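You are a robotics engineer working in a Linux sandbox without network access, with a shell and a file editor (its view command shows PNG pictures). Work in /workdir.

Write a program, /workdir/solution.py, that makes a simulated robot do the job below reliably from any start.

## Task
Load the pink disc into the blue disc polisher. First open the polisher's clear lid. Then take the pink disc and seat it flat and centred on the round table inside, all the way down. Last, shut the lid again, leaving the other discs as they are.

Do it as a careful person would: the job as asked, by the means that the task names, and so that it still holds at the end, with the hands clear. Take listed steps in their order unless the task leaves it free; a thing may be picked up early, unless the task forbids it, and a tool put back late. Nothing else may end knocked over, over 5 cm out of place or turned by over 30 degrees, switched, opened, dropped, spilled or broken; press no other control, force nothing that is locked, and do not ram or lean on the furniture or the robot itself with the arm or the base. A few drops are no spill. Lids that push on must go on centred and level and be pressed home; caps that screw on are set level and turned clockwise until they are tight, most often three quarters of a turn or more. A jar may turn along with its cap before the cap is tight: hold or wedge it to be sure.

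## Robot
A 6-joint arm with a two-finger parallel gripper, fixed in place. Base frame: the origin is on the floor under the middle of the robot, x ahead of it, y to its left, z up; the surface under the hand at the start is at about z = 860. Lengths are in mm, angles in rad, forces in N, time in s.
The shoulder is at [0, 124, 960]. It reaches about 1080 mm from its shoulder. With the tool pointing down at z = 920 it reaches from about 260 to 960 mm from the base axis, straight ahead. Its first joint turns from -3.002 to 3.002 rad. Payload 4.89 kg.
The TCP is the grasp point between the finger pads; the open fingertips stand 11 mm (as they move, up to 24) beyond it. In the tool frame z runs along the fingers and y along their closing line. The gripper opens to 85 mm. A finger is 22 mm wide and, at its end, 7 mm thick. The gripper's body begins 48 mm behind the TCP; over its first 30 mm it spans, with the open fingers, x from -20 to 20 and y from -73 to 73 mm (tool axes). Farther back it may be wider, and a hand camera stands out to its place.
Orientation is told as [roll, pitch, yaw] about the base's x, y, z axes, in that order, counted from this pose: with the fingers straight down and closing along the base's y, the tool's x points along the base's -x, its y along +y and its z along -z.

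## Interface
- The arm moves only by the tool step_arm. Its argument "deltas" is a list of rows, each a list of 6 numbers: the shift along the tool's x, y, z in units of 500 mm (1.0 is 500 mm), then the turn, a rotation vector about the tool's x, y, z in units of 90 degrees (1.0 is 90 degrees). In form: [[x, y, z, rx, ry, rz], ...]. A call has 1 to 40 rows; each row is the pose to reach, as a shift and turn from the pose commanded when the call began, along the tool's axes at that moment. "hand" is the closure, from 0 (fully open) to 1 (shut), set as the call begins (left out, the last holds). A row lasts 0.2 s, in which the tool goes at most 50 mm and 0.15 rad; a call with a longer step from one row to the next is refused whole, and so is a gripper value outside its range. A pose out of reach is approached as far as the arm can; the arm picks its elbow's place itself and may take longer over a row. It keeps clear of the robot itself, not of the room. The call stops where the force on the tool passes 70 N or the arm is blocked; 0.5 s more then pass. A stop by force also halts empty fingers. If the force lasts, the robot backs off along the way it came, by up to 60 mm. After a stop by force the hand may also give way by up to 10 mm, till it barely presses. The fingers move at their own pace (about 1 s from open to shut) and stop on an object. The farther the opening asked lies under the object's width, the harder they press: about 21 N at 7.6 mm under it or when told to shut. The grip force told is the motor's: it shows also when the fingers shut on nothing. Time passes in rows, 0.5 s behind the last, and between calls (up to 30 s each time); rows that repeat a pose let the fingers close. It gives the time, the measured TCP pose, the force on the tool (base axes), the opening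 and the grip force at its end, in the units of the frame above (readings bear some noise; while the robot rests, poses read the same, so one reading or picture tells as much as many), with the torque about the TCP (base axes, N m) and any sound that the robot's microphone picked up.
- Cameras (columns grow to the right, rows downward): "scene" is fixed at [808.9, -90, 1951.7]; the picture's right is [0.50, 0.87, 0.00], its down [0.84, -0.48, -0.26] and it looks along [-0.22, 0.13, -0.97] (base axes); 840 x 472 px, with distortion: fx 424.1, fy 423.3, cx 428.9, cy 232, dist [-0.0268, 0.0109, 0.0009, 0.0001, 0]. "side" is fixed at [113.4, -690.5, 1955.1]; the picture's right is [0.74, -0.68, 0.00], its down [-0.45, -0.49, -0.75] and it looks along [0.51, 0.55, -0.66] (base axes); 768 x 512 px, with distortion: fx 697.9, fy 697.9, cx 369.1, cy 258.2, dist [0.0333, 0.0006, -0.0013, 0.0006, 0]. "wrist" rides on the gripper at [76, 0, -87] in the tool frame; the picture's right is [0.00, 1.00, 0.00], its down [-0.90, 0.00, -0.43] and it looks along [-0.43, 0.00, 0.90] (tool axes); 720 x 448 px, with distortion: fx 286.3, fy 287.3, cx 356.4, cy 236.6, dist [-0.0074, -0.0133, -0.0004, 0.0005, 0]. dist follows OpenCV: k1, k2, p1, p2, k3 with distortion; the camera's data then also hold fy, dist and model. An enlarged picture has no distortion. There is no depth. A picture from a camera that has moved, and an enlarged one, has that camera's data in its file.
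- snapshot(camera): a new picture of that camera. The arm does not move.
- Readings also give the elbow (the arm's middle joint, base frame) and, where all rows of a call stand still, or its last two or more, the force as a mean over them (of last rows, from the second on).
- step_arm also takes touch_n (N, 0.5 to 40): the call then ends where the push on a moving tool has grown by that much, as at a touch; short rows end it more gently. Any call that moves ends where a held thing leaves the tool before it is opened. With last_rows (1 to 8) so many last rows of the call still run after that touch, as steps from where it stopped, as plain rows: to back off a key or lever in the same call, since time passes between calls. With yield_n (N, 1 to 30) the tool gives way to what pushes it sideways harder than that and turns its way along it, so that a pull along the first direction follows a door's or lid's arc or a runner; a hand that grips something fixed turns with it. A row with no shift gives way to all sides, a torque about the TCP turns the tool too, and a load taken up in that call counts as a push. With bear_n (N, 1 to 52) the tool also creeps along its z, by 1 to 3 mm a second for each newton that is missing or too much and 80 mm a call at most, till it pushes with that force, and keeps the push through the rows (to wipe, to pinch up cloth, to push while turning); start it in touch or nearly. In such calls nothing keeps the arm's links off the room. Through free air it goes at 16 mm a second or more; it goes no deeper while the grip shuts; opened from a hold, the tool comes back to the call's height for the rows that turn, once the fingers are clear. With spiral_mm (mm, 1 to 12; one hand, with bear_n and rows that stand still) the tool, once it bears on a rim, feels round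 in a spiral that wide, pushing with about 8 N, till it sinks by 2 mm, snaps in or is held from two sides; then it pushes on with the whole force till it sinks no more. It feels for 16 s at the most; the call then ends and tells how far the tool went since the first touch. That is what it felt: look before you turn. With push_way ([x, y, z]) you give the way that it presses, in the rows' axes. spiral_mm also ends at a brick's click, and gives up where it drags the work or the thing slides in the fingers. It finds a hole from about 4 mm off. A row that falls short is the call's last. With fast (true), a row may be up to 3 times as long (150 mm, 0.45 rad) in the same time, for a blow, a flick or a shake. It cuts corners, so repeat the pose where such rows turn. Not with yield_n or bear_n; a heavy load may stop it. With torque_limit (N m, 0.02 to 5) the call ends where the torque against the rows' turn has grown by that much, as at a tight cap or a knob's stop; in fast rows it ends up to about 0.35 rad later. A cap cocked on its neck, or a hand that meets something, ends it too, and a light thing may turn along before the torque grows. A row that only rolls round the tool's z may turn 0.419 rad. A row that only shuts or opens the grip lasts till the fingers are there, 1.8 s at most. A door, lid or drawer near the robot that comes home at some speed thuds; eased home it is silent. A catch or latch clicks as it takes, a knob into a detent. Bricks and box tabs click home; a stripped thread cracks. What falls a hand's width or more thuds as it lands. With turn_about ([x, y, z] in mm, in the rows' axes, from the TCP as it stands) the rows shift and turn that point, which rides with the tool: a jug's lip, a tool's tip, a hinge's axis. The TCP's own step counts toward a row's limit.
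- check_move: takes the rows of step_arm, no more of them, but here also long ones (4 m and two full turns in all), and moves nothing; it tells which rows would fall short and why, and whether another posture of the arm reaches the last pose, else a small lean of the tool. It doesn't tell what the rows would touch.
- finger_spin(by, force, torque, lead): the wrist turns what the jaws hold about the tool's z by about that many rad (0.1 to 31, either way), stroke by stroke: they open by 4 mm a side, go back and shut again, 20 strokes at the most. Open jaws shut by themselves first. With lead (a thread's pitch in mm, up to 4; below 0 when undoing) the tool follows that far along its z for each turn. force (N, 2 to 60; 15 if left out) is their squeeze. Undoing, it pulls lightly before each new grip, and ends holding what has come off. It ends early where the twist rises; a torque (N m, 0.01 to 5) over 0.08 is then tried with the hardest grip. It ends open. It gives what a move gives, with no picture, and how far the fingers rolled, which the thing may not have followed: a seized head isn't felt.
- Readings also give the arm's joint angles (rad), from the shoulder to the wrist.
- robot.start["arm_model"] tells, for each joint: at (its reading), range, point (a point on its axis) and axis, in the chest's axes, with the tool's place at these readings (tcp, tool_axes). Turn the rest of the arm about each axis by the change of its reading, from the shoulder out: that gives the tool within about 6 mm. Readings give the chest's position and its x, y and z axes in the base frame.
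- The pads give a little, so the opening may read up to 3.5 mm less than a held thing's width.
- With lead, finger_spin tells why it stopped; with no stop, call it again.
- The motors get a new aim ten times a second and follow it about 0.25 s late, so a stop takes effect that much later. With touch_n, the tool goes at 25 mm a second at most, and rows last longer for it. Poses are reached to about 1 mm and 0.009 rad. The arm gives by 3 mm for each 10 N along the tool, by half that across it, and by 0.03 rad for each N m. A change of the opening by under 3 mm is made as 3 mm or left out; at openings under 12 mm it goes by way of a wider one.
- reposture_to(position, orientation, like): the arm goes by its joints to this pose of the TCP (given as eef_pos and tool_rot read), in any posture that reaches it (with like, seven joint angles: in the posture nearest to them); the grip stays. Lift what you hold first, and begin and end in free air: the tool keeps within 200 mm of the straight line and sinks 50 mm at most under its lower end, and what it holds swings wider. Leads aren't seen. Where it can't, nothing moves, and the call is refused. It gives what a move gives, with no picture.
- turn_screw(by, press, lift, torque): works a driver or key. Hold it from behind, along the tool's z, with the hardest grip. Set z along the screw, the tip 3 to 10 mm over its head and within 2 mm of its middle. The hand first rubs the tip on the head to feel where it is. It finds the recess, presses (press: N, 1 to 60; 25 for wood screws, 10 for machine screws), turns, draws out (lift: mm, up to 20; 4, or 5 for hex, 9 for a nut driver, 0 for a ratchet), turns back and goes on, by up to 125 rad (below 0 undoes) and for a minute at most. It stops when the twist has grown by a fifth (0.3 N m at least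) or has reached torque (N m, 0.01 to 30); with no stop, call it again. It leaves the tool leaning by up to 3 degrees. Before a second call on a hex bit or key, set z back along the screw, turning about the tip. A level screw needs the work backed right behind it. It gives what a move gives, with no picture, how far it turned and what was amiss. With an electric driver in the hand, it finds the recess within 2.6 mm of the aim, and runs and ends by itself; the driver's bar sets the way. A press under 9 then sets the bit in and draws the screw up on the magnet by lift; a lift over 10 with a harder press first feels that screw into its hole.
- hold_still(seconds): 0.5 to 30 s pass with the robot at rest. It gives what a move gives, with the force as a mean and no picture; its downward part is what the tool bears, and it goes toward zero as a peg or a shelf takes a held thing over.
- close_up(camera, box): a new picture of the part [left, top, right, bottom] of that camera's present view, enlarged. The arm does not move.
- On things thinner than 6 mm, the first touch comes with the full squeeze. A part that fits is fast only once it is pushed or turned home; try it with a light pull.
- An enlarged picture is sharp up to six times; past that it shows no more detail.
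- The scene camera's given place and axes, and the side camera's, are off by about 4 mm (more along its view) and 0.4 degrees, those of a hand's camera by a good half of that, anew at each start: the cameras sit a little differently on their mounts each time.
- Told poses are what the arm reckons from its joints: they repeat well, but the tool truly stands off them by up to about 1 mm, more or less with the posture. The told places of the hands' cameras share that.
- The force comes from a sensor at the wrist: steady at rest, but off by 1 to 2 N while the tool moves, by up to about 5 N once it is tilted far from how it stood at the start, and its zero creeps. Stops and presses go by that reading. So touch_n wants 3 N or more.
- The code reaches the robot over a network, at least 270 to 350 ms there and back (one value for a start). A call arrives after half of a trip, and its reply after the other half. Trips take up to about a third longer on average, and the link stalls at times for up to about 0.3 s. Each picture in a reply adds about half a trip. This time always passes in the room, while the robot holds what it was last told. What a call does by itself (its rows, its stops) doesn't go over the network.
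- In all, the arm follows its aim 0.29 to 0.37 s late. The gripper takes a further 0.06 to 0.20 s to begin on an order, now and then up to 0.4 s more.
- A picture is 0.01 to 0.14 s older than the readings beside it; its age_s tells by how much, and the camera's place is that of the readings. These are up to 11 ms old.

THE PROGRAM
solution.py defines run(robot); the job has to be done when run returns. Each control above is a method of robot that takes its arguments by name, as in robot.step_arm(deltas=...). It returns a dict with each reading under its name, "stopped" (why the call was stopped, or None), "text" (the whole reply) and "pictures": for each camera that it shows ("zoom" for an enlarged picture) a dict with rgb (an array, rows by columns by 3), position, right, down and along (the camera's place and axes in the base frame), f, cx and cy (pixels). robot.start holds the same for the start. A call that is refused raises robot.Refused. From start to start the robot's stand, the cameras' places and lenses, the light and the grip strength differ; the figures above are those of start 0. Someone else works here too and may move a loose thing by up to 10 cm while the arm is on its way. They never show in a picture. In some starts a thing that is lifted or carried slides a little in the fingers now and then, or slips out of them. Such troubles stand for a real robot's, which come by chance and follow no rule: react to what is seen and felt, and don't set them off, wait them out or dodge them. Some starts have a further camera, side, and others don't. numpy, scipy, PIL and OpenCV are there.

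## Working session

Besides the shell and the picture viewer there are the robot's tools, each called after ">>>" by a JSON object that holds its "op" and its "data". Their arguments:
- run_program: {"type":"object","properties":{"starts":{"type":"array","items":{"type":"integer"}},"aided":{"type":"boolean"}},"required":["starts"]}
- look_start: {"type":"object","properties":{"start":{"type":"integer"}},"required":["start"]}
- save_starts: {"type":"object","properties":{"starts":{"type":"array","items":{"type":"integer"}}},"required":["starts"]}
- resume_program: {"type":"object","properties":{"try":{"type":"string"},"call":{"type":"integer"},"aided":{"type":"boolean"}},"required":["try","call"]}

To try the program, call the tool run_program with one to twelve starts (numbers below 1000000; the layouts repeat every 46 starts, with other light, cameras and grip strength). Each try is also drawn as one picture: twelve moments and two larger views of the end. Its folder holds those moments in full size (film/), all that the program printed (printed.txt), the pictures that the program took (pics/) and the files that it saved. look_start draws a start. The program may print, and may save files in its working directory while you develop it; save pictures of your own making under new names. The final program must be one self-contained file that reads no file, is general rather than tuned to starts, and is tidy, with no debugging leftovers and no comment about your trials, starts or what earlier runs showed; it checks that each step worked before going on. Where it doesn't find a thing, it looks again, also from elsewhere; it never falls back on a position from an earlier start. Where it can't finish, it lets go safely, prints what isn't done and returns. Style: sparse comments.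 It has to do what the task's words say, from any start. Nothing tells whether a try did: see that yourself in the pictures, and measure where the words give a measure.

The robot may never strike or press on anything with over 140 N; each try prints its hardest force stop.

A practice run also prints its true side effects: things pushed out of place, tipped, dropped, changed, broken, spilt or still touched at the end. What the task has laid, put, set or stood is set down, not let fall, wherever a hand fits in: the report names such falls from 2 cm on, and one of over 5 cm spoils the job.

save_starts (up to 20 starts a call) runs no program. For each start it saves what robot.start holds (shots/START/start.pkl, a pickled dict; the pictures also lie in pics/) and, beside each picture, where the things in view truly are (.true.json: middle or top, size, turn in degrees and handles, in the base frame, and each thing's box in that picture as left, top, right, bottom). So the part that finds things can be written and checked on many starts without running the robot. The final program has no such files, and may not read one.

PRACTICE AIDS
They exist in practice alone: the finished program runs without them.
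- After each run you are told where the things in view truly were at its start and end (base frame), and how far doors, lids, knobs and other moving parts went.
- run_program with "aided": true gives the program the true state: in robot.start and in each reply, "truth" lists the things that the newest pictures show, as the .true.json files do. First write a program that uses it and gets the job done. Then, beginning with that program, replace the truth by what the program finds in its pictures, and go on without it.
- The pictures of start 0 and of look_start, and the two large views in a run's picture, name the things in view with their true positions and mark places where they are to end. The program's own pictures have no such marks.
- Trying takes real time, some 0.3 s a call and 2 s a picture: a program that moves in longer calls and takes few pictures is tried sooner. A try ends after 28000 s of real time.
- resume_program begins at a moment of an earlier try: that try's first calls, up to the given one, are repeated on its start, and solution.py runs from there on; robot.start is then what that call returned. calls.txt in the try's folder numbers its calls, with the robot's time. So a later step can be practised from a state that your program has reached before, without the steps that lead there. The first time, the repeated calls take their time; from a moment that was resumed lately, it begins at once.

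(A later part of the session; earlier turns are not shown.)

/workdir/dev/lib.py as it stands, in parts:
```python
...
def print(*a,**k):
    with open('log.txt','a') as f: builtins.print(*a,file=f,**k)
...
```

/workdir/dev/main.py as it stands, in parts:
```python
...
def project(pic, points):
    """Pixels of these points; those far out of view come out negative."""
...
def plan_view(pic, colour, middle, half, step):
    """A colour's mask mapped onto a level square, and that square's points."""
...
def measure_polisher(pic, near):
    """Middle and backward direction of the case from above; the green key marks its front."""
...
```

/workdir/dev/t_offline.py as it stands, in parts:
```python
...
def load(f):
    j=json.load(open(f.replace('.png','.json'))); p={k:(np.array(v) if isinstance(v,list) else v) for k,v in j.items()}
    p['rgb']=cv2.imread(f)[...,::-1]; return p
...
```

>>> {"op": "run_program", "data": {"starts": [4037,4038,4039,4040,4041,4042,4043,4044,4045,4046,4047,4048]}}

```text
start 4037: the program ran to its end; ended at 157 s after 73 calls; force stops 0; side effects: none; picture: runs/040_start4037/film.png
truly, at the start (base frame, mm): disc polisher lid middle [747.0, 153.0, 940.0], turned to -0.0 degrees (shut 0.0, open 100.0); disc middle [832.0, -157.0, 926.0], turned -45.0 degrees; disc polisher well top [750.0, 156.0, 917.0], turned -45.0 degrees; disc copier copy key middle [450.0, 308.0, 1037.0], slid to -0.0 (shut 0.0, open 3.0); disc copier verify key middle [506.0, 252.0, 1037.0], slid to -0.0 (shut 0.0, open 3.0); disc copier upper tray middle [516.0, 318.0, 968.0], slid to 0.0 (shut 0.0, open 150.0); disc copier middle [566.0, 368.0, 980.0], turned -45.0 degrees
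truly, at the end (base frame, mm): disc polisher lid middle [747.0, 153.0, 940.0], turned to -0.0 degrees (shut 0.0, open 100.0); disc middle [748.0, 156.0, 918.0], turned -179.0 degrees; disc polisher well top [749.0, 156.0, 917.0], turned -45.0 degrees; disc polisher repair key middle [638.0, 115.0, 939.0], slid to -0.0 (shut 0.0, open 3.0); disc polisher clean key middle [709.0, 44.0, 939.0], slid to -0.0 (shut 0.0, open 3.0); disc copier verify key middle [506.0, 252.0, 1037.0], slid to -0.0 (shut 0.0, open 3.0); disc polisher middle [735.0, 142.0, 897.0], turned -45.0 degrees; disc polisher table middle [749.0, 156.0, 914.0], turned to -0.2 degrees (shut 0.0, open 360.0); disc copier copy key middle [450.0, 308.0, 1037.0], slid to -0.0 (shut 0.0, open 3.0); disc copier upper tray middle [516.0, 318.0, 968.0], slid to 0.0 (shut 0.0, open 150.0); disc middle [801.0, -189.0, 926.0], turned -45.0 degrees; disc middle [769.0, -221.0, 926.0], turned -45.0 degrees; disc copier middle [566.0, 368.0, 980.0], turned -45.0 degrees; disc copier lower tray middle [516.0, 318.0, 898.0], slid to 0.0 (shut 0.0, open 150.0); disc middle [864.0, -126.0, 926.0], turned -45.0 degrees; disc middle [896.0, -94.0, 926.0], turned -45.0 degrees
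truly, parts that move: disc polisher lid turns from 0 (shut) to 100 (open) degrees: -0 at the start, -0 to 97.3 on the way, -0 at the end; disc copier copy key slides from 0 (shut) to 3 (open) mm: -0 at the start, -0 to -0 on the way, -0 at the end; disc copier verify key slides from 0 (shut) to 3 (open) mm: -0 at the start, -0 to -0 on the way, -0 at the end; disc copier upper tray slides from 0 (shut) to 150 (open) mm: 0 at the start, 0 to 0 on the way, 0 at the end; disc polisher repair key slides from 0 (shut) to 3 (open) mm: -0 at the start, -0 to -0 on the way, -0 at the end; disc polisher clean key slides from 0 (shut) to 3 (open) mm: -0 at the start, -0 to -0 on the way, -0 at the end; disc copier lower tray slides from 0 (shut) to 150 (open) mm: 0 at the start, 0 to 0 on the way, 0 at the end; disc polisher table turns from 0 (shut) to 360 (open) degrees: -0 at the start, -0.3 to -0 on the way, -0.2 at the end

start 4038: the program ran to its end; ended at 160 s after 73 calls; force stops 0; side effects: none; picture: runs/040_start4038/film.png
truly, at the start (base frame, mm): disc polisher lid middle [782.0, 118.0, 940.0], turned to -0.0 degrees (shut 0.0, open 100.0); disc middle [868.0, -193.0, 926.0], turned -45.0 degrees; disc polisher well top [785.0, 120.0, 917.0], turned -45.0 degrees; disc polisher clean key middle [744.0, 9.0, 939.0], slid to -0.0 (shut 0.0, open 3.0); disc polisher repair key middle [673.0, 79.0, 939.0], slid to -0.0 (shut 0.0, open 3.0); disc middle [804.0, -256.0, 926.0], turned -45.0 degrees; disc copier verify key middle [542.0, 216.0, 1037.0], slid to -0.0 (shut 0.0, open 3.0); disc middle [836.0, -225.0, 926.0], turned -45.0 degrees
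truly, at the end (base frame, mm): disc polisher lid middle [782.0, 118.0, 940.0], turned to -0.0 degrees (shut 0.0, open 100.0); disc middle [785.0, 119.0, 918.0], turned -180.0 degrees; disc polisher well top [785.0, 120.0, 917.0], turned -45.0 degrees; disc polisher repair key middle [673.0, 79.0, 939.0], slid to -0.0 (shut 0.0, open 3.0); disc polisher clean key middle [744.0, 9.0, 939.0], slid to -0.0 (shut 0.0, open 3.0); disc polisher middle [771.0, 106.0, 897.0], turned -45.0 degrees; disc polisher table middle [785.0, 120.0, 914.0], turned to -0.3 degrees (shut 0.0, open 360.0); disc copier upper tray middle [552.0, 283.0, 968.0], slid to 0.0 (shut 0.0, open 150.0); disc middle [836.0, -225.0, 926.0], turned -45.0 degrees; disc middle [804.0, -256.0, 926.0], turned -45.0 degrees; disc middle [900.0, -161.0, 926.0], turned -45.0 degrees; disc copier middle [601.0, 332.0, 980.0], turned -45.0 degrees; disc copier lower tray middle [552.0, 283.0, 898.0], slid to 0.0 (shut 0.0, open 150.0); disc middle [931.0, -129.0, 926.0], turned -45.0 degrees; disc stand middle [870.0, -191.0, 880.0], turned -45.0 degrees
truly, parts that move: disc polisher lid turns from 0 (shut) to 100 (open) degrees: -0 at the start, -0 to 97 on the way, -0 at the end; disc polisher clean key slides from 0 (shut) to 3 (open) mm: -0 at the start, -0 to -0 on the way, -0 at the end; disc polisher repair key slides from 0 (shut) to 3 (open) mm: -0 at the start, -0 to -0 on the way, -0 at the end; disc copier verify key slides from 0 (shut) to 3 (open) mm: -0 at the start, -0 to -0 on the way, -0 at the end; disc copier upper tray slides from 0 (shut) to 150 (open) mm: 0 at the start, 0 to 0 on the way, 0 at the end; disc copier copy key slides from 0 (shut) to 3 (open) mm: -0 at the start, -0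 to -0 on the way, -0 at the end; disc copier lower tray slides from 0 (shut) to 150 (open) mm: 0 at the start, 0 to 0 on the way, 0 at the end; disc polisher table turns from 0 (shut) to 360 (open) degrees: 0 at the start, -0.4 to 0 on the way, -0.3 at the end

start 4039: the program ran to its end; ended at 312 s after 156 calls; force stops 0; side effects: none; picture: runs/040_start4039/film.png
truly, at the start (base frame, mm): disc polisher lid middle [712.0, 118.0, 940.0], turned to -0.0 degrees (shut 0.0, open 100.0); disc middle [797.0, -193.0, 926.0], turned -45.0 degrees; disc polisher well top [714.0, 120.0, 917.0], turned -45.0 degrees; disc copier verify key middle [471.0, 216.0, 1037.0], slid to -0.0 (shut 0.0, open 3.0); disc copier copy key middle [414.0, 273.0, 1037.0], slid to -0.0 (shut 0.0, open 3.0); disc copier upper tray middle [481.0, 283.0, 968.0], slid to 0.0 (shut 0.0, open 150.0); disc copier middle [530.0, 332.0, 980.0], turned -45.0 degrees; disc copier lower tray middle [481.0, 283.0, 898.0], slid to 0.0 (shut 0.0, open 150.0); disc polisher repair key middle [603.0, 79.0, 939.0], slid to -0.0 (shut 0.0, open 3.0); slide scanner scan key middle [236.0, 450.0, 974.0], slid to -0.0 (shut 0.0, open 3.0); disc polisher clean key middle [673.0, 9.0, 939.0], slid to -0.0 (shut 0.0, open 3.0); slide scanner film switch middle [239.0, 383.0, 894.0], turned to -0.0 degrees (shut 0.0, open 40.0); disc polisher middle [700.0, 106.0, 897.0], turned -45.0 degrees
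truly, at the end (base frame, mm): disc polisher lid middle [712.0, 118.0, 940.0], turned to -0.0 degrees (shut 0.0, open 100.0); disc middle [713.0, 121.0, 918.0], turned 180.0 degrees; disc polisher well top [714.0, 120.0, 917.0], turned -45.0 degrees; disc polisher repair key middle [603.0, 79.0, 939.0], slid to -0.0 (shut 0.0, open 3.0); disc polisher clean key middle [673.0, 9.0, 939.0], slid to -0.0 (shut 0.0, open 3.0); disc copier verify key middle [471.0, 216.0, 1037.0], slid to -0.0 (shut 0.0, open 3.0); disc polisher middle [700.0, 106.0, 897.0], turned -45.0 degrees; disc polisher table middle [714.0, 120.0, 914.0], turned to -0.5 degrees (shut 0.0, open 360.0); disc copier copy key middle [414.0, 273.0, 1037.0], slid to -0.0 (shut 0.0, open 3.0); disc copier upper tray middle [481.0, 283.0, 968.0], slid to 0.0 (shut 0.0, open 150.0); disc middle [765.0, -225.0, 926.0], turned -45.0 degrees; disc middle [734.0, -256.0, 926.0], turned -45.0 degrees; disc copier middle [530.0, 332.0, 980.0], turned -45.0 degrees; disc copier lower tray middle [481.0, 283.0, 898.0], slid to 0.0 (shut 0.0, open 150.0); disc middle [829.0, -161.0, 926.0], turned -45.0 degrees; disc middle [861.0, -129.0, 926.0], turned -45.0 degrees
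truly, parts that move: disc polisher lid turns from 0 (shut) to 100 (open) degrees: -0 at the start, -0 to 97.3 on the way, -0 at the end; disc copier verify key slides from 0 (shut) to 3 (open) mm: -0 at the start, -0 to -0 on the way, -0 at the end; disc copier copy key slides from 0 (shut) to 3 (open) mm: -0 at the start, -0 to -0 on the way, -0 at the end; disc copier upper tray slides from 0 (shut) to 150 (open) mm: 0 at the start, 0 to 0 on the way, 0 at the end; disc copier lower tray slides from 0 (shut) to 150 (open) mm: 0 at the start, 0 to 0 on the way, 0 at the end; disc polisher repair key slides from 0 (shut) to 3 (open) mm: -0 at the start, -0 to -0 on the way, -0 at the end; slide scanner scan key slides from 0 (shut) to 3 (open) mm: -0 at the start, -0 to -0 on the way, -0 at the end; disc polisher clean key slides from 0 (shut) to 3 (open) mm: -0 at the start, -0 to -0 on the way, -0 at the end

start 4040: the program ran to its end; ended at 140 s after 65 calls; force stops 0; side effects: none; picture: runs/040_start4040/film.png
truly, at the start (base frame, mm): disc polisher lid middle [747.0, 153.0, 940.0], turned to -0.0 degrees (shut 0.0, open 100.0); disc middle [832.0, -157.0, 926.0], turned -45.0 degrees; disc polisher well top [750.0, 156.0, 917.0], turned -45.0 degrees; disc copier verify key middle [506.0, 252.0, 1037.0], slid to -0.0 (shut 0.0, open 3.0); disc polisher repair key middle [638.0, 115.0, 939.0], slid to -0.0 (shut 0.0, open 3.0); disc copier copy key middle [450.0, 308.0, 1037.0], slid to -0.0 (shut 0.0, open 3.0); disc polisher clean key middle [709.0, 44.0, 939.0], slid to -0.0 (shut 0.0, open 3.0); disc copier upper tray middle [516.0, 318.0, 968.0], slid to 0.0 (shut 0.0, open 150.0)
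truly, at the end (base frame, mm): disc polisher lid middle [747.0, 153.0, 940.0], turned to -0.0 degrees (shut 0.0, open 100.0); disc middle [748.0, 156.0, 918.0], turned -179.0 degrees; disc polisher well top [750.0, 156.0, 917.0], turned -45.0 degrees; disc polisher repair key middle [638.0, 115.0, 939.0], slid to -0.0 (shut 0.0, open 3.0); disc polisher clean key middle [709.0, 44.0, 939.0], slid to -0.0 (shut 0.0, open 3.0); disc polisher middle [735.0, 142.0, 897.0], turned -45.0 degrees; disc polisher table middle [750.0, 156.0, 914.0], turned to -0.3 degrees (shut 0.0, open 360.0); disc copier upper tray middle [516.0, 318.0, 968.0], slid to 0.0 (shut 0.0, open 150.0); disc middle [801.0, -189.0, 926.0], turned -45.0 degrees; disc middle [769.0, -221.0, 926.0], turned -45.0 degrees; disc copier middle [566.0, 368.0, 980.0], turned -45.0 degrees; disc middle [864.0, -126.0, 926.0], turned -45.0 degrees; disc middle [896.0, -94.0, 926.0], turned -45.0 degrees; disc stand middle [834.0, -155.0, 880.0], turned -45.0 degrees
truly, parts that move: disc polisher lid turns from 0 (shut) to 100 (open) degrees: -0 at the start, -0 to 97.4 on the way, -0 at the end; disc copier verify key slides from 0 (shut) to 3 (open) mm: -0 at the start, -0 to -0 on the way, -0 at the end; disc polisher repair key slides from 0 (shut) to 3 (open) mm: -0 at the start, -0 to -0 on the way, -0 at the end; disc copier copy key slides from 0 (shut) to 3 (open) mm: -0 at the start, -0 to -0 on the way, -0 at the end; disc polisher clean key slides from 0 (shut) to 3 (open) mm: -0 at the start, -0 to -0 on the way, -0 at the end; disc copier upper tray slides from 0 (shut) to 150 (open) mm: 0 at the start, 0 to 0 on the way, 0 at the end; disc copier lower tray slides from 0 (shut) to 150 (open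) mm: 0 at the start, 0 to 0 on the way, 0 at the end; disc polisher table turns from 0 (shut) to 360 (open) degrees: 0 at the start, -0.4 to 0 on the way, -0.3 at the end

start 4041: the program ran to its end; ended at 183 s after 88 calls; force stops 0; side effects: none; picture: runs/040_start4041/film.png
truly, at the start (base frame, mm): disc polisher lid middle [712.0, 118.0, 940.0], turned to -0.0 degrees (shut 0.0, open 100.0); disc middle [797.0, -193.0, 926.0], turned -45.0 degrees; disc polisher well top [714.0, 120.0, 917.0], turned -45.0 degrees
truly, at the end (base frame, mm): disc polisher lid middle [712.0, 118.0, 940.0], turned to -0.0 degrees (shut 0.0, open 100.0); disc middle [716.0, 121.0, 918.0], turned -171.0 degrees; disc polisher well top [714.0, 120.0, 917.0], turned -45.0 degrees; disc polisher repair key middle [603.0, 79.0, 939.0], slid to -0.0 (shut 0.0, open 3.0); disc polisher clean key middle [673.0, 9.0, 939.0], slid to -0.0 (shut 0.0, open 3.0); disc copier verify key middle [471.0, 217.0, 1037.0], slid to -0.0 (shut 0.0, open 3.0); disc polisher middle [700.0, 106.0, 897.0], turned -45.0 degrees; disc polisher table middle [714.0, 120.0, 914.0], turned to -0.8 degrees (shut 0.0, open 360.0); disc copier copy key middle [414.0, 273.0, 1037.0], slid to -0.0 (shut 0.0, open 3.0); disc copier upper tray middle [481.0, 283.0, 968.0], slid to 0.0 (shut 0.0, open 150.0); disc middle [760.0, -218.0, 925.0], turned -46.0 degrees; disc middle [728.0, -250.0, 925.0], turned -46.0 degrees; disc copier middle [530.0, 333.0, 980.0], turned -45.0 degrees; disc copier lower tray middle [481.0, 283.0, 898.0], slid to 0.0 (shut 0.0, open 150.0); disc middle [830.0, -161.0, 926.0], turned -45.0 degrees; disc middle [862.0, -129.0, 926.0], turned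 -45.0 degrees
truly, parts that move: disc polisher lid turns from 0 (shut) to 100 (open) degrees: -0 at the start, -0 to 97.6 on the way, -0 at the end; disc polisher repair key slides from 0 (shut) to 3 (open) mm: -0 at the start, -0 to -0 on the way, -0 at the end; disc polisher clean key slides from 0 (shut) to 3 (open) mm: -0 at the start, -0 to -0 on the way, -0 at the end; disc copier verify key slides from 0 (shut) to 3 (open) mm: -0 at the start, -0 to -0 on the way, -0 at the end; disc copier upper tray slides from 0 (shut) to 150 (open) mm: 0 at the start, 0 to 0 on the way, 0 at the end; disc copier copy key slides from 0 (shut) to 3 (open) mm: -0 at the start, -0 to -0 on the way, -0 at the end; disc copier lower tray slides from 0 (shut) to 150 (open) mm: 0 at the start, 0 to 0 on the way, 0 at the end; disc polisher table turns from 0 (shut) to 360 (open) degrees: -0 at the start, -0.9 to -0 on the way, -0.8 at the end

start 4042: the program ran to its end; ended at 141 s after 65 calls; force stops 0; side effects: none; picture: runs/040_start4042/film.png
truly, at the start (base frame, mm): disc polisher lid middle [747.0, 153.0, 940.0], turned to -0.0 degrees (shut 0.0, open 100.0); disc middle [832.0, -157.0, 926.0], turned -45.0 degrees; disc polisher well top [750.0, 156.0, 917.0], turned -45.0 degrees
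truly, at the end (base frame, mm): disc polisher lid middle [747.0, 153.0, 940.0], turned to -0.0 degrees (shut 0.0, open 100.0); disc middle [748.0, 155.0, 918.0], turned -180.0 degrees; disc polisher well top [749.0, 156.0, 917.0], turned -45.0 degrees; disc polisher repair key middle [638.0, 115.0, 939.0], slid to -0.0 (shut 0.0, open 3.0); disc polisher clean key middle [708.0, 44.0, 939.0], slid to -0.0 (shut 0.0, open 3.0); disc copier verify key middle [506.0, 252.0, 1037.0], slid to -0.0 (shut 0.0, open 3.0); disc polisher middle [735.0, 142.0, 897.0], turned -45.0 degrees; disc polisher table middle [749.0, 156.0, 914.0], turned to -0.3 degrees (shut 0.0, open 360.0); disc copier copy key middle [450.0, 308.0, 1037.0], slid to -0.0 (shut 0.0, open 3.0); disc copier upper tray middle [516.0, 318.0, 968.0], slid to 0.0 (shut 0.0, open 150.0); disc middle [801.0, -189.0, 926.0], turned -45.0 degrees; disc middle [769.0, -221.0, 926.0], turned -45.0 degrees; disc copier middle [566.0, 368.0, 980.0], turned -45.0 degrees; disc copier lower tray middle [516.0, 318.0, 898.0], slid to 0.0 (shut 0.0, open 150.0); disc middle [864.0, -126.0, 926.0], turned -45.0 degrees; disc middle [896.0, -94.0, 926.0], turned -45.0 degrees
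truly, parts that move: disc polisher lid turns from 0 (shut) to 100 (open) degrees: -0 at the start, -0 to 97.1 on the way, -0 at the end; disc polisher repair key slides from 0 (shut) to 3 (open) mm: -0 at the start, -0 to -0 on the way, -0 at the end; disc polisher clean key slides from 0 (shut) to 3 (open) mm: -0 at the start, -0 to -0 on the way, -0 at the end; disc copier verify key slides from 0 (shut) to 3 (open) mm: -0 at the start, -0 to -0 on the way, -0 at the end; disc copier upper tray slides from 0 (shut) to 150 (open) mm: 0 at the start, 0 to 0 on the way, 0 at the end; disc copier copy key slides from 0 (shut) to 3 (open) mm: -0 at the start, -0 to -0 on the way, -0 at the end; disc copier lower tray slides from 0 (shut) to 150 (open) mm: 0 at the start, 0 to 0 on the way, 0 at the end; disc polisher table turns from 0 (shut) to 360 (open) degrees: -0 at the start, -0.4 to -0 on the way, -0.3 at the end

start 4043: the program ran to its end; ended at 145 s after 65 calls; force stops 0; side effects: none; picture: runs/040_start4043/film.png
truly, at the start (base frame, mm): disc polisher lid middle [747.0, 153.0, 940.0], turned to -0.0 degrees (shut 0.0, open 100.0); disc middle [832.0, -157.0, 926.0], turned -45.0 degrees; disc polisher well top [750.0, 156.0, 917.0], turned -45.0 degrees; disc copier verify key middle [506.0, 252.0, 1037.0], slid to -0.0 (shut 0.0, open 3.0); disc copier copy key middle [450.0, 308.0, 1037.0], slid to -0.0 (shut 0.0, open 3.0); disc copier upper tray middle [516.0, 318.0, 968.0], slid to 0.0 (shut 0.0, open 150.0)
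truly, at the end (base frame, mm): disc polisher lid middle [747.0, 153.0, 940.0], turned to -0.0 degrees (shut 0.0, open 100.0); disc middle [749.0, 155.0, 918.0], turned 180.0 degrees; disc polisher well top [749.0, 156.0, 917.0], turned -45.0 degrees; disc polisher repair key middle [638.0, 115.0, 939.0], slid to -0.0 (shut 0.0, open 3.0); disc polisher clean key middle [708.0, 44.0, 939.0], slid to -0.0 (shut 0.0, open 3.0); disc copier verify key middle [506.0, 252.0, 1037.0], slid to -0.0 (shut 0.0, open 3.0); disc polisher middle [735.0, 142.0, 897.0], turned -45.0 degrees; disc polisher table middle [749.0, 156.0, 914.0], turned to 1.3 degrees (shut 0.0, open 360.0); disc copier copy key middle [450.0, 308.0, 1037.0], slid to -0.0 (shut 0.0, open 3.0); disc copier upper tray middle [516.0, 318.0, 968.0], slid to 0.0 (shut 0.0, open 150.0); disc middle [800.0, -189.0, 926.0], turned -45.0 degrees; disc middle [769.0, -221.0, 926.0], turned -45.0 degrees; disc copier middle [566.0, 368.0, 980.0], turned -45.0 degrees; disc copier lower tray middle [516.0, 318.0, 898.0], slid to 0.0 (shut 0.0, open 150.0); disc middle [864.0, -126.0, 926.0], turned -45.0 degrees; disc middle [896.0, -94.0, 926.0], turned -45.0 degrees
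truly, parts that move: disc polisher lid turns from 0 (shut) to 100 (open) degrees: -0 at the start, -0 to 96.8 on the way, -0 at the end; disc copier verify key slides from 0 (shut) to 3 (open) mm: -0 at the start, -0 to -0 on the way, -0 at the end; disc copier copy key slides from 0 (shut) to 3 (open) mm: -0 at the start, -0 to -0 on the way, -0 at the end; disc copier upper tray slides from 0 (shut) to 150 (open) mm: 0 at the start, 0 to 0 on the way, 0 at the end; disc polisher repair key slides from 0 (shut) to 3 (open) mm: -0 at the start, -0 to -0 on the way, -0 at the end; disc polisher clean key slides from 0 (shut) to 3 (open) mm: -0 at the start, -0 to -0 on the way, -0 at the end; disc copier lower tray slides from 0 (shut) to 150 (open) mm: 0 at the start, 0 to 0 on the way, 0 at the end; disc polisher table turns from 0 (shut) to 360 (open) degrees: -0 at the start, -0 to 1.3 on the way, 1.3 at the end

start 4044: the program ran to its end; ended at 142 s after 65 calls; force stops 0; side effects: none; picture: runs/040_start4044/film.png
truly, at the start (base frame, mm): disc polisher lid middle [747.0, 153.0, 940.0], turned to -0.0 degrees (shut 0.0, open 100.0); disc middle [832.0, -157.0, 926.0], turned -45.0 degrees; disc polisher well top [750.0, 156.0, 917.0], turned -45.0 degrees
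truly, at the end (base frame, mm): disc polisher lid middle [747.0, 153.0, 940.0], turned to -0.0 degrees (shut 0.0, open 100.0); disc middle [749.0, 155.0, 918.0], turned -179.0 degrees; disc polisher well top [749.0, 156.0, 917.0], turned -45.0 degrees; disc polisher repair key middle [638.0, 115.0, 939.0], slid to -0.0 (shut 0.0, open 3.0); disc polisher clean key middle [709.0, 44.0, 939.0], slid to -0.0 (shut 0.0, open 3.0); disc copier verify key middle [506.0, 252.0, 1037.0], slid to -0.0 (shut 0.0, open 3.0); disc polisher middle [735.0, 142.0, 897.0], turned -45.0 degrees; disc polisher table middle [749.0, 156.0, 914.0], turned to 0.1 degrees (shut 0.0, open 360.0); disc copier copy key middle [450.0, 308.0, 1037.0], slid to -0.0 (shut 0.0, open 3.0); disc copier upper tray middle [516.0, 318.0, 968.0], slid to 0.0 (shut 0.0, open 150.0); disc middle [801.0, -189.0, 926.0], turned -45.0 degrees; disc middle [769.0, -221.0, 926.0], turned -45.0 degrees; disc copier middle [566.0, 368.0, 980.0], turned -45.0 degrees; disc middle [864.0, -126.0, 926.0], turned -45.0 degrees; disc copier lower tray middle [516.0, 318.0, 898.0], slid to 0.0 (shut 0.0, open 150.0); disc middle [896.0, -94.0, 926.0], turned -45.0 degrees
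truly, parts that move: disc polisher lid turns from 0 (shut) to 100 (open) degrees: -0 at the start, -0 to 97.5 on the way, -0 at the end; disc polisher repair key slides from 0 (shut) to 3 (open) mm: -0 at the start, -0 to -0 on the way, -0 at the end; disc polisher clean key slides from 0 (shut) to 3 (open) mm: -0 at the start, -0 to -0 on the way, -0 at the end; disc copier verify key slides from 0 (shut) to 3 (open) mm: -0 at the start, -0 to -0 on the way, -0 at the end; disc copier upper tray slides from 0 (shut) to 150 (open) mm: 0 at the start, 0 to 0 on the way, 0 at the end; disc copier copy key slides from 0 (shut) to 3 (open) mm: -0 at the start, -0 to -0 on the way, -0 at the end; disc copier lower tray slides from 0 (shut) to 150 (open) mm: 0 at the start, 0 to 0 on the way, 0 at the end; disc polisher table turns from 0 (shut) to 360 (open) degrees: -0 at the start, -0.2 to 0.1 on the way, 0.1 at the end

start 4045: the program ran to its end; ended at 135 s after 65 calls; force stops 0; side effects: none; picture: runs/040_start4045/film.png
truly, at the start (base frame, mm): disc polisher lid middle [747.0, 153.0, 940.0], turned to -0.0 degrees (shut 0.0, open 100.0); disc middle [832.0, -157.0, 926.0], turned -45.0 degrees; disc polisher well top [750.0, 156.0, 917.0], turned -45.0 degrees; disc polisher clean key middle [709.0, 44.0, 939.0], slid to -0.0 (shut 0.0, open 3.0); disc polisher repair key middle [638.0, 115.0, 939.0], slid to -0.0 (shut 0.0, open 3.0); disc copier verify key middle [506.0, 252.0, 1037.0], slid to -0.0 (shut 0.0, open 3.0); disc middle [769.0, -221.0, 926.0], turned -45.0 degrees; disc middle [801.0, -189.0, 926.0], turned -45.0 degrees; disc polisher middle [735.0, 142.0, 897.0], turned -45.0 degrees; disc copier copy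 key middle [450.0, 308.0, 1037.0], slid to -0.0 (shut 0.0, open 3.0); disc middle [864.0, -126.0, 926.0], turned -45.0 degrees
truly, at the end (base frame, mm): disc polisher lid middle [747.0, 153.0, 940.0], turned to -0.0 degrees (shut 0.0, open 100.0); disc middle [748.0, 156.0, 918.0], turned 180.0 degrees; disc polisher well top [749.0, 156.0, 917.0], turned -45.0 degrees; disc polisher repair key middle [638.0, 115.0, 939.0], slid to -0.0 (shut 0.0, open 3.0); disc polisher clean key middle [709.0, 44.0, 939.0], slid to -0.0 (shut 0.0, open 3.0); disc copier verify key middle [506.0, 252.0, 1037.0], slid to -0.0 (shut 0.0, open 3.0); disc polisher middle [735.0, 142.0, 897.0], turned -45.0 degrees; disc polisher table middle [749.0, 156.0, 914.0], turned to -0.4 degrees (shut 0.0, open 360.0); disc copier copy key middle [450.0, 308.0, 1037.0], slid to -0.0 (shut 0.0, open 3.0); disc copier upper tray middle [516.0, 318.0, 968.0], slid to 0.0 (shut 0.0, open 150.0); disc middle [801.0, -189.0, 926.0], turned -45.0 degrees; disc middle [769.0, -221.0, 926.0], turned -45.0 degrees; disc copier middle [566.0, 368.0, 980.0], turned -45.0 degrees; disc copier lower tray middle [516.0, 318.0, 898.0], slid to 0.0 (shut 0.0, open 150.0); disc middle [864.0, -126.0, 926.0], turned -45.0 degrees; disc middle [896.0, -94.0, 926.0], turned -45.0 degrees
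truly, parts that move: disc polisher lid turns from 0 (shut) to 100 (open) degrees: -0 at the start, -0 to 97.8 on the way, -0 at the end; disc polisher clean key slides from 0 (shut) to 3 (open) mm: -0 at the start, -0 to -0 on the way, -0 at the end; disc polisher repair key slides from 0 (shut) to 3 (open) mm: -0 at the start, -0 to -0 on the way, -0 at the end; disc copier verify key slides from 0 (shut) to 3 (open) mm: -0 at the start, -0 to -0 on the way, -0 at the end; disc copier copy key slides from 0 (shut) to 3 (open) mm: -0 at the start, -0 to -0 on the way, -0 at the end; disc copier upper tray slides from 0 (shut) to 150 (open) mm: 0 at the start, 0 to 0 on the way, 0 at the end; disc copier lower tray slides from 0 (shut) to 150 (open) mm: 0 at the start, 0 to 0 on the way, 0 at the end; disc polisher table turns from 0 (shut) to 360 (open) degrees: -0 at the start, -0.4 to -0 on the way, -0.4 at the end

start 4046: the program ran to its end; ended at 155 s after 73 calls; force stops 0; side effects: none; picture: runs/040_start4046/film.png
truly, at the start (base frame, mm): disc polisher lid middle [747.0, 153.0, 940.0], turned to -0.0 degrees (shut 0.0, open 100.0); disc middle [832.0, -158.0, 926.0], turned -45.0 degrees; disc polisher well top [750.0, 156.0, 917.0], turned -45.0 degrees; disc copier verify key middle [506.0, 252.0, 1037.0], slid to -0.0 (shut 0.0, open 3.0); disc polisher repair key middle [638.0, 115.0, 939.0], slid to -0.0 (shut 0.0, open 3.0); disc polisher clean key middle [709.0, 44.0, 939.0], slid to -0.0 (shut 0.0, open 3.0)
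truly, at the end (base frame, mm): disc polisher lid middle [747.0, 153.0, 940.0], turned to -0.0 degrees (shut 0.0, open 100.0); disc middle [750.0, 154.0, 918.0], turned -180.0 degrees; disc polisher well top [750.0, 156.0, 917.0], turned -45.0 degrees; disc polisher repair key middle [638.0, 115.0, 939.0], slid to -0.0 (shut 0.0, open 3.0); disc polisher clean key middle [709.0, 44.0, 939.0], slid to -0.0 (shut 0.0, open 3.0); disc copier verify key middle [506.0, 252.0, 1037.0], slid to -0.0 (shut 0.0, open 3.0); disc polisher middle [735.0, 141.0, 897.0], turned -45.0 degrees; disc polisher table middle [750.0, 156.0, 914.0], turned to -0.3 degrees (shut 0.0, open 360.0); disc copier copy key middle [450.0, 308.0, 1037.0], slid to -0.0 (shut 0.0, open 3.0); disc copier upper tray middle [516.0, 318.0, 968.0], slid to 0.0 (shut 0.0, open 150.0); disc middle [801.0, -189.0, 926.0], turned -45.0 degrees; disc middle [769.0, -221.0, 926.0], turned -45.0 degrees; disc copier middle [566.0, 368.0, 980.0], turned -45.0 degrees; disc middle [864.0, -126.0, 926.0], turned -45.0 degrees; disc copier lower tray middle [516.0, 318.0, 898.0], slid to 0.0 (shut 0.0, open 150.0); disc middle [896.0, -94.0, 926.0], turned -45.0 degrees
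truly, parts that move: disc polisher lid turns from 0 (shut) to 100 (open) degrees: -0 at the start, -0 to 97.4 on the way, -0 at the end; disc copier verify key slides from 0 (shut) to 3 (open) mm: -0 at the start, -0 to -0 on the way, -0 at the end; disc polisher repair key slides from 0 (shut) to 3 (open) mm: -0 at the start, -0 to -0 on the way, -0 at the end; disc polisher clean key slides from 0 (shut) to 3 (open) mm: -0 at the start, -0 to -0 on the way, -0 at the end; disc copier upper tray slides from 0 (shut) to 150 (open) mm: 0 at the start, 0 to 0 on the way, 0 at the end; disc copier copy key slides from 0 (shut) to 3 (open) mm: -0 at the start, -0 to -0 on the way, -0 at the end; disc copier lower tray slides from 0 (shut) to 150 (open) mm: 0 at the start, 0 to 0 on the way, 0 at the end; disc polisher table turns from 0 (shut) to 360 (open) degrees: 0 at the start, -0.4 to 0.1 on the way, -0.3 at the end

start 4047: the program ran to its end; ended at 314 s after 159 calls; force stops 0; side effects: none; picture: runs/040_start4047/film.png
truly, at the start (base frame, mm): disc polisher lid middle [747.0, 153.0, 940.0], turned to -0.0 degrees (shut 0.0, open 100.0); disc middle [832.0, -157.0, 926.0], turned -45.0 degrees; disc polisher well top [750.0, 156.0, 917.0], turned -45.0 degrees; disc copier verify key middle [506.0, 252.0, 1037.0], slid to -0.0 (shut 0.0, open 3.0); disc polisher repair key middle [638.0, 115.0, 939.0], slid to -0.0 (shut 0.0, open 3.0); disc copier copy key middle [450.0, 308.0, 1037.0], slid to -0.0 (shut 0.0, open 3.0); disc polisher clean key middle [709.0, 44.0, 939.0], slid to -0.0 (shut 0.0, open 3.0); disc copier upper tray middle [516.0, 318.0, 968.0], slid to 0.0 (shut 0.0, open 150.0)
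truly, at the end (base frame, mm): disc polisher lid middle [747.0, 153.0, 940.0], turned to -0.0 degrees (shut 0.0, open 100.0); disc middle [832.0, -157.0, 926.0], turned -45.0 degrees; disc polisher well top [750.0, 156.0, 917.0], turned -45.0 degrees; disc polisher clean key middle [709.0, 44.0, 939.0], slid to -0.0 (shut 0.0, open 3.0); disc polisher repair key middle [638.0, 115.0, 939.0], slid to -0.0 (shut 0.0, open 3.0); disc polisher middle [735.0, 142.0, 897.0], turned -45.0 degrees; disc polisher plug middle [950.0, 257.0, 955.0], turned -45.0 degrees; disc copier verify key middle [506.0, 252.0, 1037.0], slid to -0.0 (shut 0.0, open 3.0); disc polisher cord middle [900.0, 237.0, 876.0]; disc middle [896.0, -94.0, 926.0], turned -45.0 degrees; disc middle [864.0, -126.0, 926.0], turned -45.0 degrees; disc copier middle [566.0, 368.0, 980.0], turned -45.0 degrees; disc copier upper tray middle [516.0, 318.0, 968.0], slid to 0.0 (shut 0.0, open 150.0); disc middle [801.0, -189.0, 926.0], turned -45.0 degrees; disc copier copy key middle [450.0, 308.0, 1037.0], slid to -0.0 (shut 0.0, open 3.0); disc stand middle [834.0, -155.0, 880.0], turned -45.0 degrees
truly, parts that move: disc polisher lid turns from 0 (shut) to 100 (open) degrees: -0 at the start, -0 to -0 on the way, -0 at the end; disc copier verify key slides from 0 (shut) to 3 (open) mm: -0 at the start, -0 to -0 on the way, -0 at the end; disc polisher repair key slides from 0 (shut) to 3 (open) mm: -0 at the start, -0 to -0 on the way, -0 at the end; disc copier copy key slides from 0 (shut) to 3 (open) mm: -0 at the start, -0 to -0 on the way, -0 at the end; disc polisher clean key slides from 0 (shut) to 3 (open) mm: -0 at the start, -0 to -0 on the way, -0 at the end; disc copier upper tray slides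 from 0 (shut) to 150 (open) mm: 0 at the start, 0 to 0 on the way, 0 at the end; disc copier lower tray slides from 0 (shut) to 150 (open) mm: 0 at the start, 0 to 0 on the way, 0 at the end; slide scanner scan key slides from 0 (shut) to 3 (open) mm: -0 at the start, -0 to -0 on the way, -0 at the end
Not done: open the lid, seat the pink disc, shut the lid (the polisher was not found).

start 4048: the program ran to its end; ended at 141 s after 65 calls; force stops 0; side effects: none; picture: runs/040_start4048/film.png
truly, at the start (base frame, mm): disc polisher lid middle [747.0, 83.0, 940.0], turned to -0.0 degrees (shut 0.0, open 100.0); disc middle [832.0, -228.0, 926.0], turned -45.0 degrees; disc polisher well top [750.0, 85.0, 917.0], turned -45.0 degrees; disc copier verify key middle [506.0, 181.0, 1037.0], slid to -0.0 (shut 0.0, open 3.0); disc polisher repair key middle [638.0, 44.0, 939.0], slid to -0.0 (shut 0.0, open 3.0); disc polisher clean key middle [709.0, -27.0, 939.0], slid to -0.0 (shut 0.0, open 3.0); disc copier copy key middle [450.0, 238.0, 1037.0], slid to -0.0 (shut 0.0, open 3.0); disc middle [769.0, -292.0, 926.0], turned -45.0 degrees
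truly, at the end (base frame, mm): disc polisher lid middle [747.0, 83.0, 940.0], turned to -0.0 degrees (shut 0.0, open 100.0); disc middle [750.0, 84.0, 918.0], turned 180.0 degrees; disc polisher well top [749.0, 85.0, 917.0], turned -45.0 degrees; disc polisher repair key middle [638.0, 44.0, 939.0], slid to -0.0 (shut 0.0, open 3.0); disc polisher clean key middle [709.0, -27.0, 939.0], slid to -0.0 (shut 0.0, open 3.0); disc copier verify key middle [506.0, 181.0, 1037.0], slid to -0.0 (shut 0.0, open 3.0); disc polisher middle [735.0, 71.0, 897.0], turned -45.0 degrees; disc polisher table middle [749.0, 85.0, 914.0], turned to -0.4 degrees (shut 0.0, open 360.0); disc copier copy key middle [450.0, 238.0, 1037.0], slid to -0.0 (shut 0.0, open 3.0); disc copier upper tray middle [516.0, 248.0, 968.0], slid to 0.0 (shut 0.0, open 150.0); disc middle [801.0, -260.0, 926.0], turned -45.0 degrees; disc middle [769.0, -292.0, 926.0], turned -45.0 degrees; disc middle [864.0, -196.0, 926.0], turned -45.0 degrees; disc copier middle [566.0, 297.0, 980.0], turned -45.0 degrees; disc copier lower tray middle [516.0, 248.0, 898.0], slid to 0.0 (shut 0.0, open 150.0); disc middle [896.0, -164.0, 926.0], turned -45.0 degrees
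truly, parts that move: disc polisher lid turns from 0 (shut) to 100 (open) degrees: -0 at the start, -0 to 97 on the way, -0 at the end; disc copier verify key slides from 0 (shut) to 3 (open) mm: -0 at the start, -0 to -0 on the way, -0 at the end; disc polisher repair key slides from 0 (shut) to 3 (open) mm: -0 at the start, -0 to -0 on the way, -0 at the end; disc polisher clean key slides from 0 (shut) to 3 (open) mm: -0 at the start, -0 to -0 on the way, -0 at the end; disc copier copy key slides from 0 (shut) to 3 (open) mm: -0 at the start, -0 to -0 on the way, -0 at the end; disc copier upper tray slides from 0 (shut) to 150 (open) mm: 0 at the start, 0 to 0 on the way, 0 at the end; disc copier lower tray slides from 0 (shut) to 150 (open) mm: 0 at the start, 0 to 0 on the way, 0 at the end; disc polisher table turns from 0 (shut) to 360 (open) degrees: -0 at the start, -0.5 to -0 on the way, -0.4 at the end
```

```bash
cd /workdir/runs; for d in 040_*; do printf "%s " $d; awk '{c=$4; printf "%s",(c=="step_arm")?"m":(c=="snapshot")?"S":(c=="check_move")?"c":"Z"}' $d/calls.txt; echo; done; ls 040_start4047/pics | grep png | head -12; ls 040_start4039/pics | grep png | head -40 | tr '\n' ' '; cat ../dev/mont.py; cat ../dev/lib.py | head -40
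```

```text
040_start4037 cmmScmmSmmmmmmmmmmSmmmSmcmScmScmSmmmmmmSmmmmmmmmmmmSZmmmmmmSZmSmmmmmmmmmm
040_start4038 cmmScmmSmmmmmmmmmmSmmmSmcmScmScmSmmmmmmSmmmmmmmmmmmSZmmmmmmSZmSmmmmmmmmmm
040_start4039 cmmScmmScmmScmmScmmScmmSmScmmScmmSSmScmScmmSSmScmmScmmSSmcmmScmmScmmScmmScmmScmmSmScmmScmmSmmmmmmmmmmSmmmSmcmScmScmSmmmmmmSmmmmmmmmmmmSZmmmmmmSZmSmmmmmmmmmm
040_start4040 cmmScmmSmmmmmmmmmmSmmmSmcmScmScmSmmmmmmSmmmmmmmmmmmSZmSmmmmmmmmmm
040_start4041 cmmScmmSmmmmmmmmmmSmmmSmcmScmScmSmmmmmmcmScmScmSmmmmmmSmmmmmmmmmmmSZmmmmmmSZmSmmmmmmmmmm
040_start4042 cmmScmmSmmmmmmmmmmSmmmSmcmScmScmSmmmmmmSmmmmmmmmmmmSZmSmmmmmmmmmm
040_start4043 cmmScmmSmmmmmmmmmmSmmmSmcmScmScmSmmmmmmSmmmmmmmmmmmSZmSmmmmmmmmmm
040_start4044 cmmScmmSmmmmmmmmmmSmmmSmcmScmScmSmmmmmmSmmmmmmmmmmmSZmSmmmmmmmmmm
040_start4045 cmmScmmSmmmmmmmmmmSmmmSmcmScmScmSmmmmmmSmmmmmmmmmmmSZmSmmmmmmmmmm
040_start4046 cmmScmmSmmmmmmmmmmSmmmSmcmScmScmSmmmmmmSmmmmmmmmmmmSZmmmmmmSZmSmmmmmmmmmm
040_start4047 cmmScmmScmmScmmScmSmmScmmScmmSSmScmScmmSSmScmmScmmSSmcmmScmmScmmScmmScmSmmScmmScmmSSmScmScmmSSmScmmScmmSSmcmmScmmScmmScmmScmSmmScmmScmmSSmScmScmmSSmScmmScmmSSm
040_start4048 cmmScmmSmmmmmmmmmmSmmmSmcmScmScmSmmmmmmSmmmmmmmmmmmSZmSmmmmmmmmmm
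000_scene.png
000_side.png
000_wrist.png
005_wrist.png
010_wrist.png
015_wrist.png
020_wrist.png
024_wrist.png
028_scene.png
033_wrist.png
038_wrist.png
039_wrist.png
000_scene.png 000_side.png 000_wrist.png 005_wrist.png 010_wrist.png 015_wrist.png 020_wrist.png 025_wrist.png 030_wrist.png 033_scene.png 038_wrist.png 043_wrist.png 044_wrist.png 047_scene.png 050_wrist.png 056_wrist.png 057_wrist.png 060_scene.png 065_wrist.png 070_wrist.png 071_wrist.png 077_wrist.png 082_wrist.png 087_wrist.png 092_wrist.png 097_wrist.png 102_wrist.png 104_scene.png 108_wrist.png 113_wrist.png 126_wrist.png 131_wrist.png 135_wrist.png 139_wrist.png 142_wrist.png 150_wrist.png 164_wrist.png 165_zoom.png 173_wrist.png 174_zoom.png import sys, cv2, numpy as np
out=sys.argv[1]; cols=int(sys.argv[2]); w=int(sys.argv[3])
ims=[]
for f in sys.argv[4:]:
    im=cv2.imread(f); im=cv2.resize(im,(w,int(im.shape[0]*w/im.shape[1])),interpolation=cv2.INTER_CUBIC if im.shape[1]<w else cv2.INTER_AREA)
    cv2.putText(im,f.split('/')[-3][-10:]+'/'+f.split('/')[-1][:-4] if f.count('/')>1 else f,(4,16),0,0.5,(0,255,255),1); ims.append(im)
h=max(i.shape[0] for i in ims)
ims=[np.pad(i,((0,h-i.shape[0]),(0,0),(0,0))) for i in ims]
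while len(ims)%cols: ims.append(np.zeros_like(ims[0]))
cv2.imwrite(out,np.vstack([np.hstack(ims[j:j+cols]) for j in range(0,len(ims),cols)]))
import numpy as np, cv2, pickle
from scipy.spatial.transform import Rotation as Rot
np.set_printoptions(precision=2, suppress=True, linewidth=200)
import builtins
def print(*a,**k):
    with open('log.txt','a') as f: builtins.print(*a,file=f,**k)
R0 = np.diag([-1.0, 1.0, -1.0])
Z = np.array([0, 0, 1.0])
def unit(v): v=np.asarray(v,float); return v/np.linalg.norm(v)
def turn(axis, deg): return Rot.from_rotvec(unit(axis)*np.radians(deg)).as_matrix()
def frame(z, x):
    z=unit(z); x=unit(x-z*(np.dot(x,z))); return np.column_stack([x,np.cross(z,x),z])
class Arm:
    def __init__(s, robot):
        s.r=robot; s.n=0; s.cams={}; s.take(robot.start if 'eef_pos' in robot.start else robot.hold_still(seconds=0.5)); s.cp,s.cR=s.p.copy(),s.R.copy()
    def take(s, rep):
        s.last=rep
        if 'eef_pos' in rep:
            s.p=np.array(rep['eef_pos'],float); s.R=Rot.from_euler('xyz',rep['tool_rot']).as_matrix()@R0
            s.f=np.array(rep['force']); s.w=rep['grip_width']
        return rep
    def rows(s, path, mm, rad):
        p,R=s.cp,s.cR; out=[]
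        for q,Q in path:
            rv=Rot.from_matrix(R.T@Q).as_rotvec()
            n=max(1,int(np.ceil(max(np.linalg.norm(q-p)/mm,np.linalg.norm(rv)/rad))))
            for k in range(1,n+1):
                out.append((p+(q-p)*k/n, R@Rot.from_rotvec(rv*k/n).as_matrix()))
            p,R=q,Q
        return out
    def deltas(s, rows):
        return [list(map(float,np.r_[s.cR.T@(q-s.cp)/500, Rot.from_matrix(s.cR.T@Q).as_rotvec()/(np.pi/2)])) for q,Q in rows]
    def go(s, path, mm=40, rad=0.13, tag='', **kw):
        rows=s.rows([(np.array(q,float),Q) for q,Q in path],mm,rad)
        for i in range(0,len(rows),20):
            part=rows[i:i+20]
            rep=s.take(s.r.step_arm(deltas=s.deltas(part),**kw))
            if rep['stopped'] or 'yield_n' in kw or 'bear_n' in kw or np.linalg.norm(s.p-part[-1][0])>4:
                s.cp,s.cR=s.p.copy(),s.R.copy()
            else: s.cp,s.cR=part[-1]
```

```bash
cd /workdir; python3 dev/mont.py m1.png 3 430 runs/040_start4047/pics/{005,010,015}_wrist.png runs/040_start4039/pics/{005,010,015}_wrist.png runs/040_start4040/pics/{005,010}_wrist.png runs/040_start4047/pics/000_scene.png; cat dev/t_offline.py | head -40
```

```text
import sys,glob,json,cv2,numpy as np,re
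sys.path.insert(0,'.')
import main as m
np.set_printoptions(precision=1,suppress=True)
def load(f):
    j=json.load(open(f.replace('.png','.json'))); p={k:(np.array(v) if isinstance(v,list) else v) for k,v in j.items()}
    p['rgb']=cv2.imread(f)[...,::-1]; return p
if __name__=='__main__':
  for d in sorted(glob.glob('../runs/016_*')):
    L=open(d+'/log.txt').read()
    mm=re.search(r'measure_table None \(array\((.*?)\), array\((.*?)\)\)',L); T,E=np.array(eval(mm[1])),np.array(eval(mm[2]))
    fs=sorted(glob.glob(d+'/pics/*wrist.png')); p=load(fs[8])
    axes=m.tool_axes(-m.UP,np.array([-1.,0,0])); p['position']=p['position']+axes@E
    patch=m.patch_near(p,'yellow',T,170,1500,11); seen=m.at_height(p,patch.mean(0),917)
    c,flat=m.fit_lying(m.outline(p,patch),seen,62)
    key=m.patch_near(p,'green',c,160,60); sp=m.at_height(p,key.mean(0),m.KEY_Z)-c; s=m.level(sp); b=m.tilted(s,np.cross(s,m.UP),m.KEY_BEARING)
    print(d[-7:],T,seen-T,c-T,flat,len(patch),len(key),round(np.linalg.norm(sp[:2]),1),round(np.degrees(np.arctan2(b[1],b[0])),1))
```

View /workdir/m1.png

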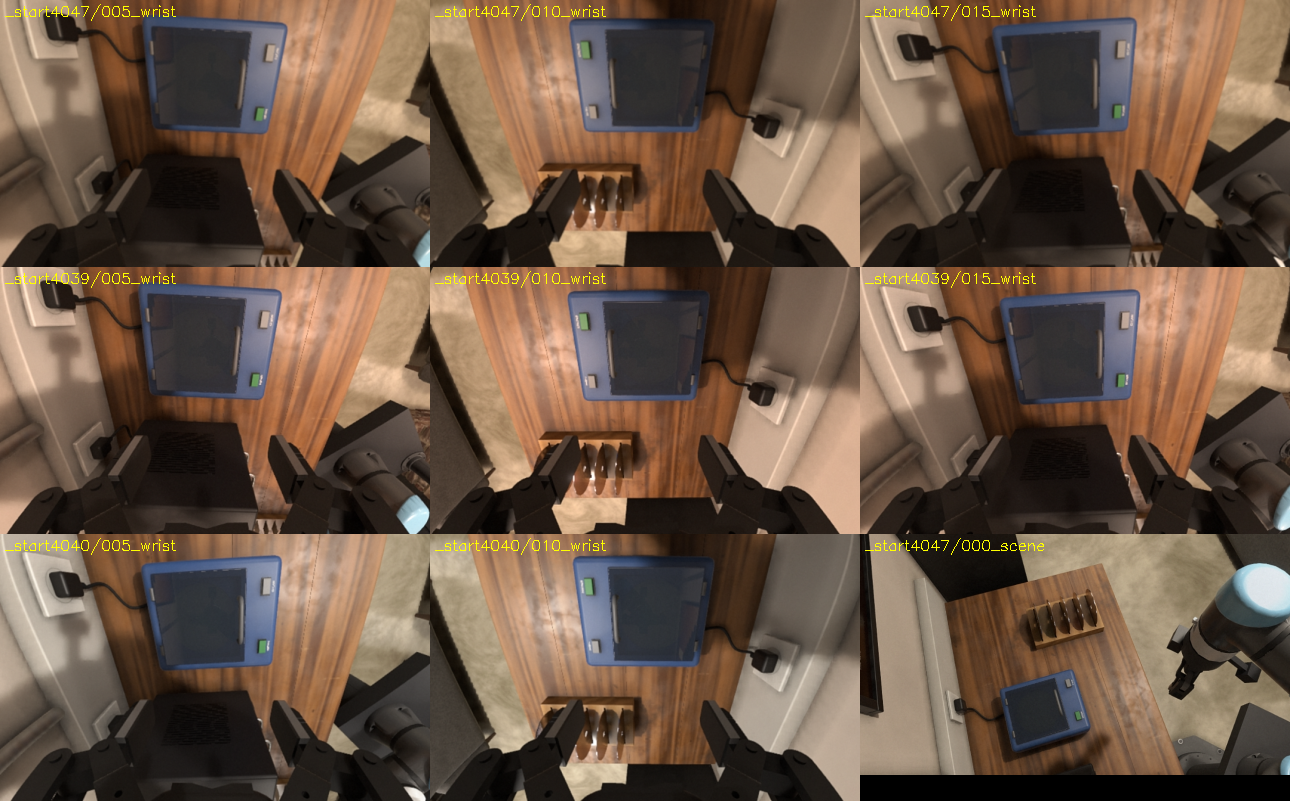

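```bash
cd /workdir/dev; cat > t_blue.py <<'E'
from t_offline import *
ims=[]
for d,ns in (('040_start4047',(5,10)),('040_start4039',(5,10)),('040_start4040',(5,10))):
    for n in ns:
        p=load(f'../runs/{d}/pics/{n:03d}_wrist.png')
        near=np.array([700,106,0.]) if '4039' in d else np.array([735,142,0.])
        view,pts=m.plan_view(p,'blue',np.r_[near[:2],925],220,1)
        px=m.project(p,pts).astype(np.float32)
        rgb=cv2.remap(np.ascontiguousarray(p['rgb']),px[...,0],px[...,1],cv2.INTER_LINEAR)
        ims.append(np.vstack([rgb[...,::-1],np.dstack([view*255]*3).astype(np.uint8)]))
        print(d,n,m.measure_polisher(p,near))
        b=np.array([.7071,.7071,0]);l=np.array([-.7071,.7071,0])
        for a,c in ((-95,0),(-95,-25),(-60,-85),(0,-85),(100,85),(0,0),(-150,0),(-150,-60),(0,-130)):
            q=m.project(p,np.r_[near[:2],932]+a*b+c*l).astype(int); print('   ',(a,c),p['rgb'][q[1]-1:q[1]+2,q[0]-1:q[0]+2].mean((0,1)).round(),end='')
        print()
cv2.imwrite('../m2.png',cv2.resize(np.hstack(ims),None,fx=.5,fy=.5,interpolation=cv2.INTER_AREA))
E
python3 t_blue.py
```

```text
040_start4047 5 (array([737., 142., 925.]), array([0.7, 0.7, 0. ]))
    (-95, 0) [121. 122. 140.]    (-95, -25) [132. 131. 144.]    (-60, -85) [113. 115. 132.]    (0, -85) [ 80.  89. 113.]    (100, 85) [32. 33. 39.]    (0, 0) [45. 46. 46.]    (-150, 0) [177. 134. 105.]    (-150, -60) [164. 123.  96.]    (0, -130) [72. 61. 52.]
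040_start4047 10 None
    (-95, 0) [138. 133. 144.]    (-95, -25) [134. 131. 143.]    (-60, -85) [100. 104. 125.]    (0, -85) [ 76.  86. 111.]    (100, 85) [31. 33. 40.]    (0, 0) [45. 45. 44.]    (-150, 0) [183. 141. 112.]    (-150, -60) [163. 121.  93.]    (0, -130) [150.  95.  58.]
040_start4039 5 (array([701.5, 109.5, 925. ]), array([0.7, 0.7, 0. ]))
    (-95, 0) [130. 131. 152.]    (-95, -25) [142. 139. 157.]    (-60, -85) [108. 112. 140.]    (0, -85) [ 81.  93. 125.]    (100, 85) [35. 35. 42.]    (0, 0) [51. 50. 51.]    (-150, 0) [181. 137. 112.]    (-150, -60) [194. 151. 127.]    (0, -130) [64. 53. 46.]
040_start4039 10 None
    (-95, 0) [151. 144. 160.]    (-95, -25) [147. 143. 158.]    (-60, -85) [111. 114. 138.]    (0, -85) [ 85.  94. 124.]    (100, 85) [33. 34. 42.]    (0, 0) [49. 49. 51.]    (-150, 0) [203. 153. 125.]    (-150, -60) [180. 132. 104.]    (0, -130) [164. 103.  64.]
040_start4040 5 (array([735.8, 141.8, 925. ]), array([0.7, 0.7, 0. ]))
    (-95, 0) [117. 131. 163.]    (-95, -25) [132. 143. 171.]    (-60, -85) [102. 118. 154.]    (0, -85) [ 79.  99. 140.]    (100, 85) [31. 37. 51.]    (0, 0) [45. 51. 56.]    (-150, 0) [170. 141. 120.]    (-150, -60) [165. 138. 120.]    (0, -130) [33. 28. 25.]
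040_start4040 10 (array([735.3, 141.2, 925. ]), array([0.7, 0.7, 0. ]))
    (-95, 0) [143. 152. 177.]    (-95, -25) [139. 150. 175.]    (-60, -85) [103. 118. 153.]    (0, -85) [ 79.  98. 137.]    (100, 85) [26. 31. 41.]    (0, 0) [44. 50. 55.]    (-150, 0) [182. 154. 137.]    (-150, -60) [162. 135. 115.]    (0, -130) [141.  98.  67.]
```

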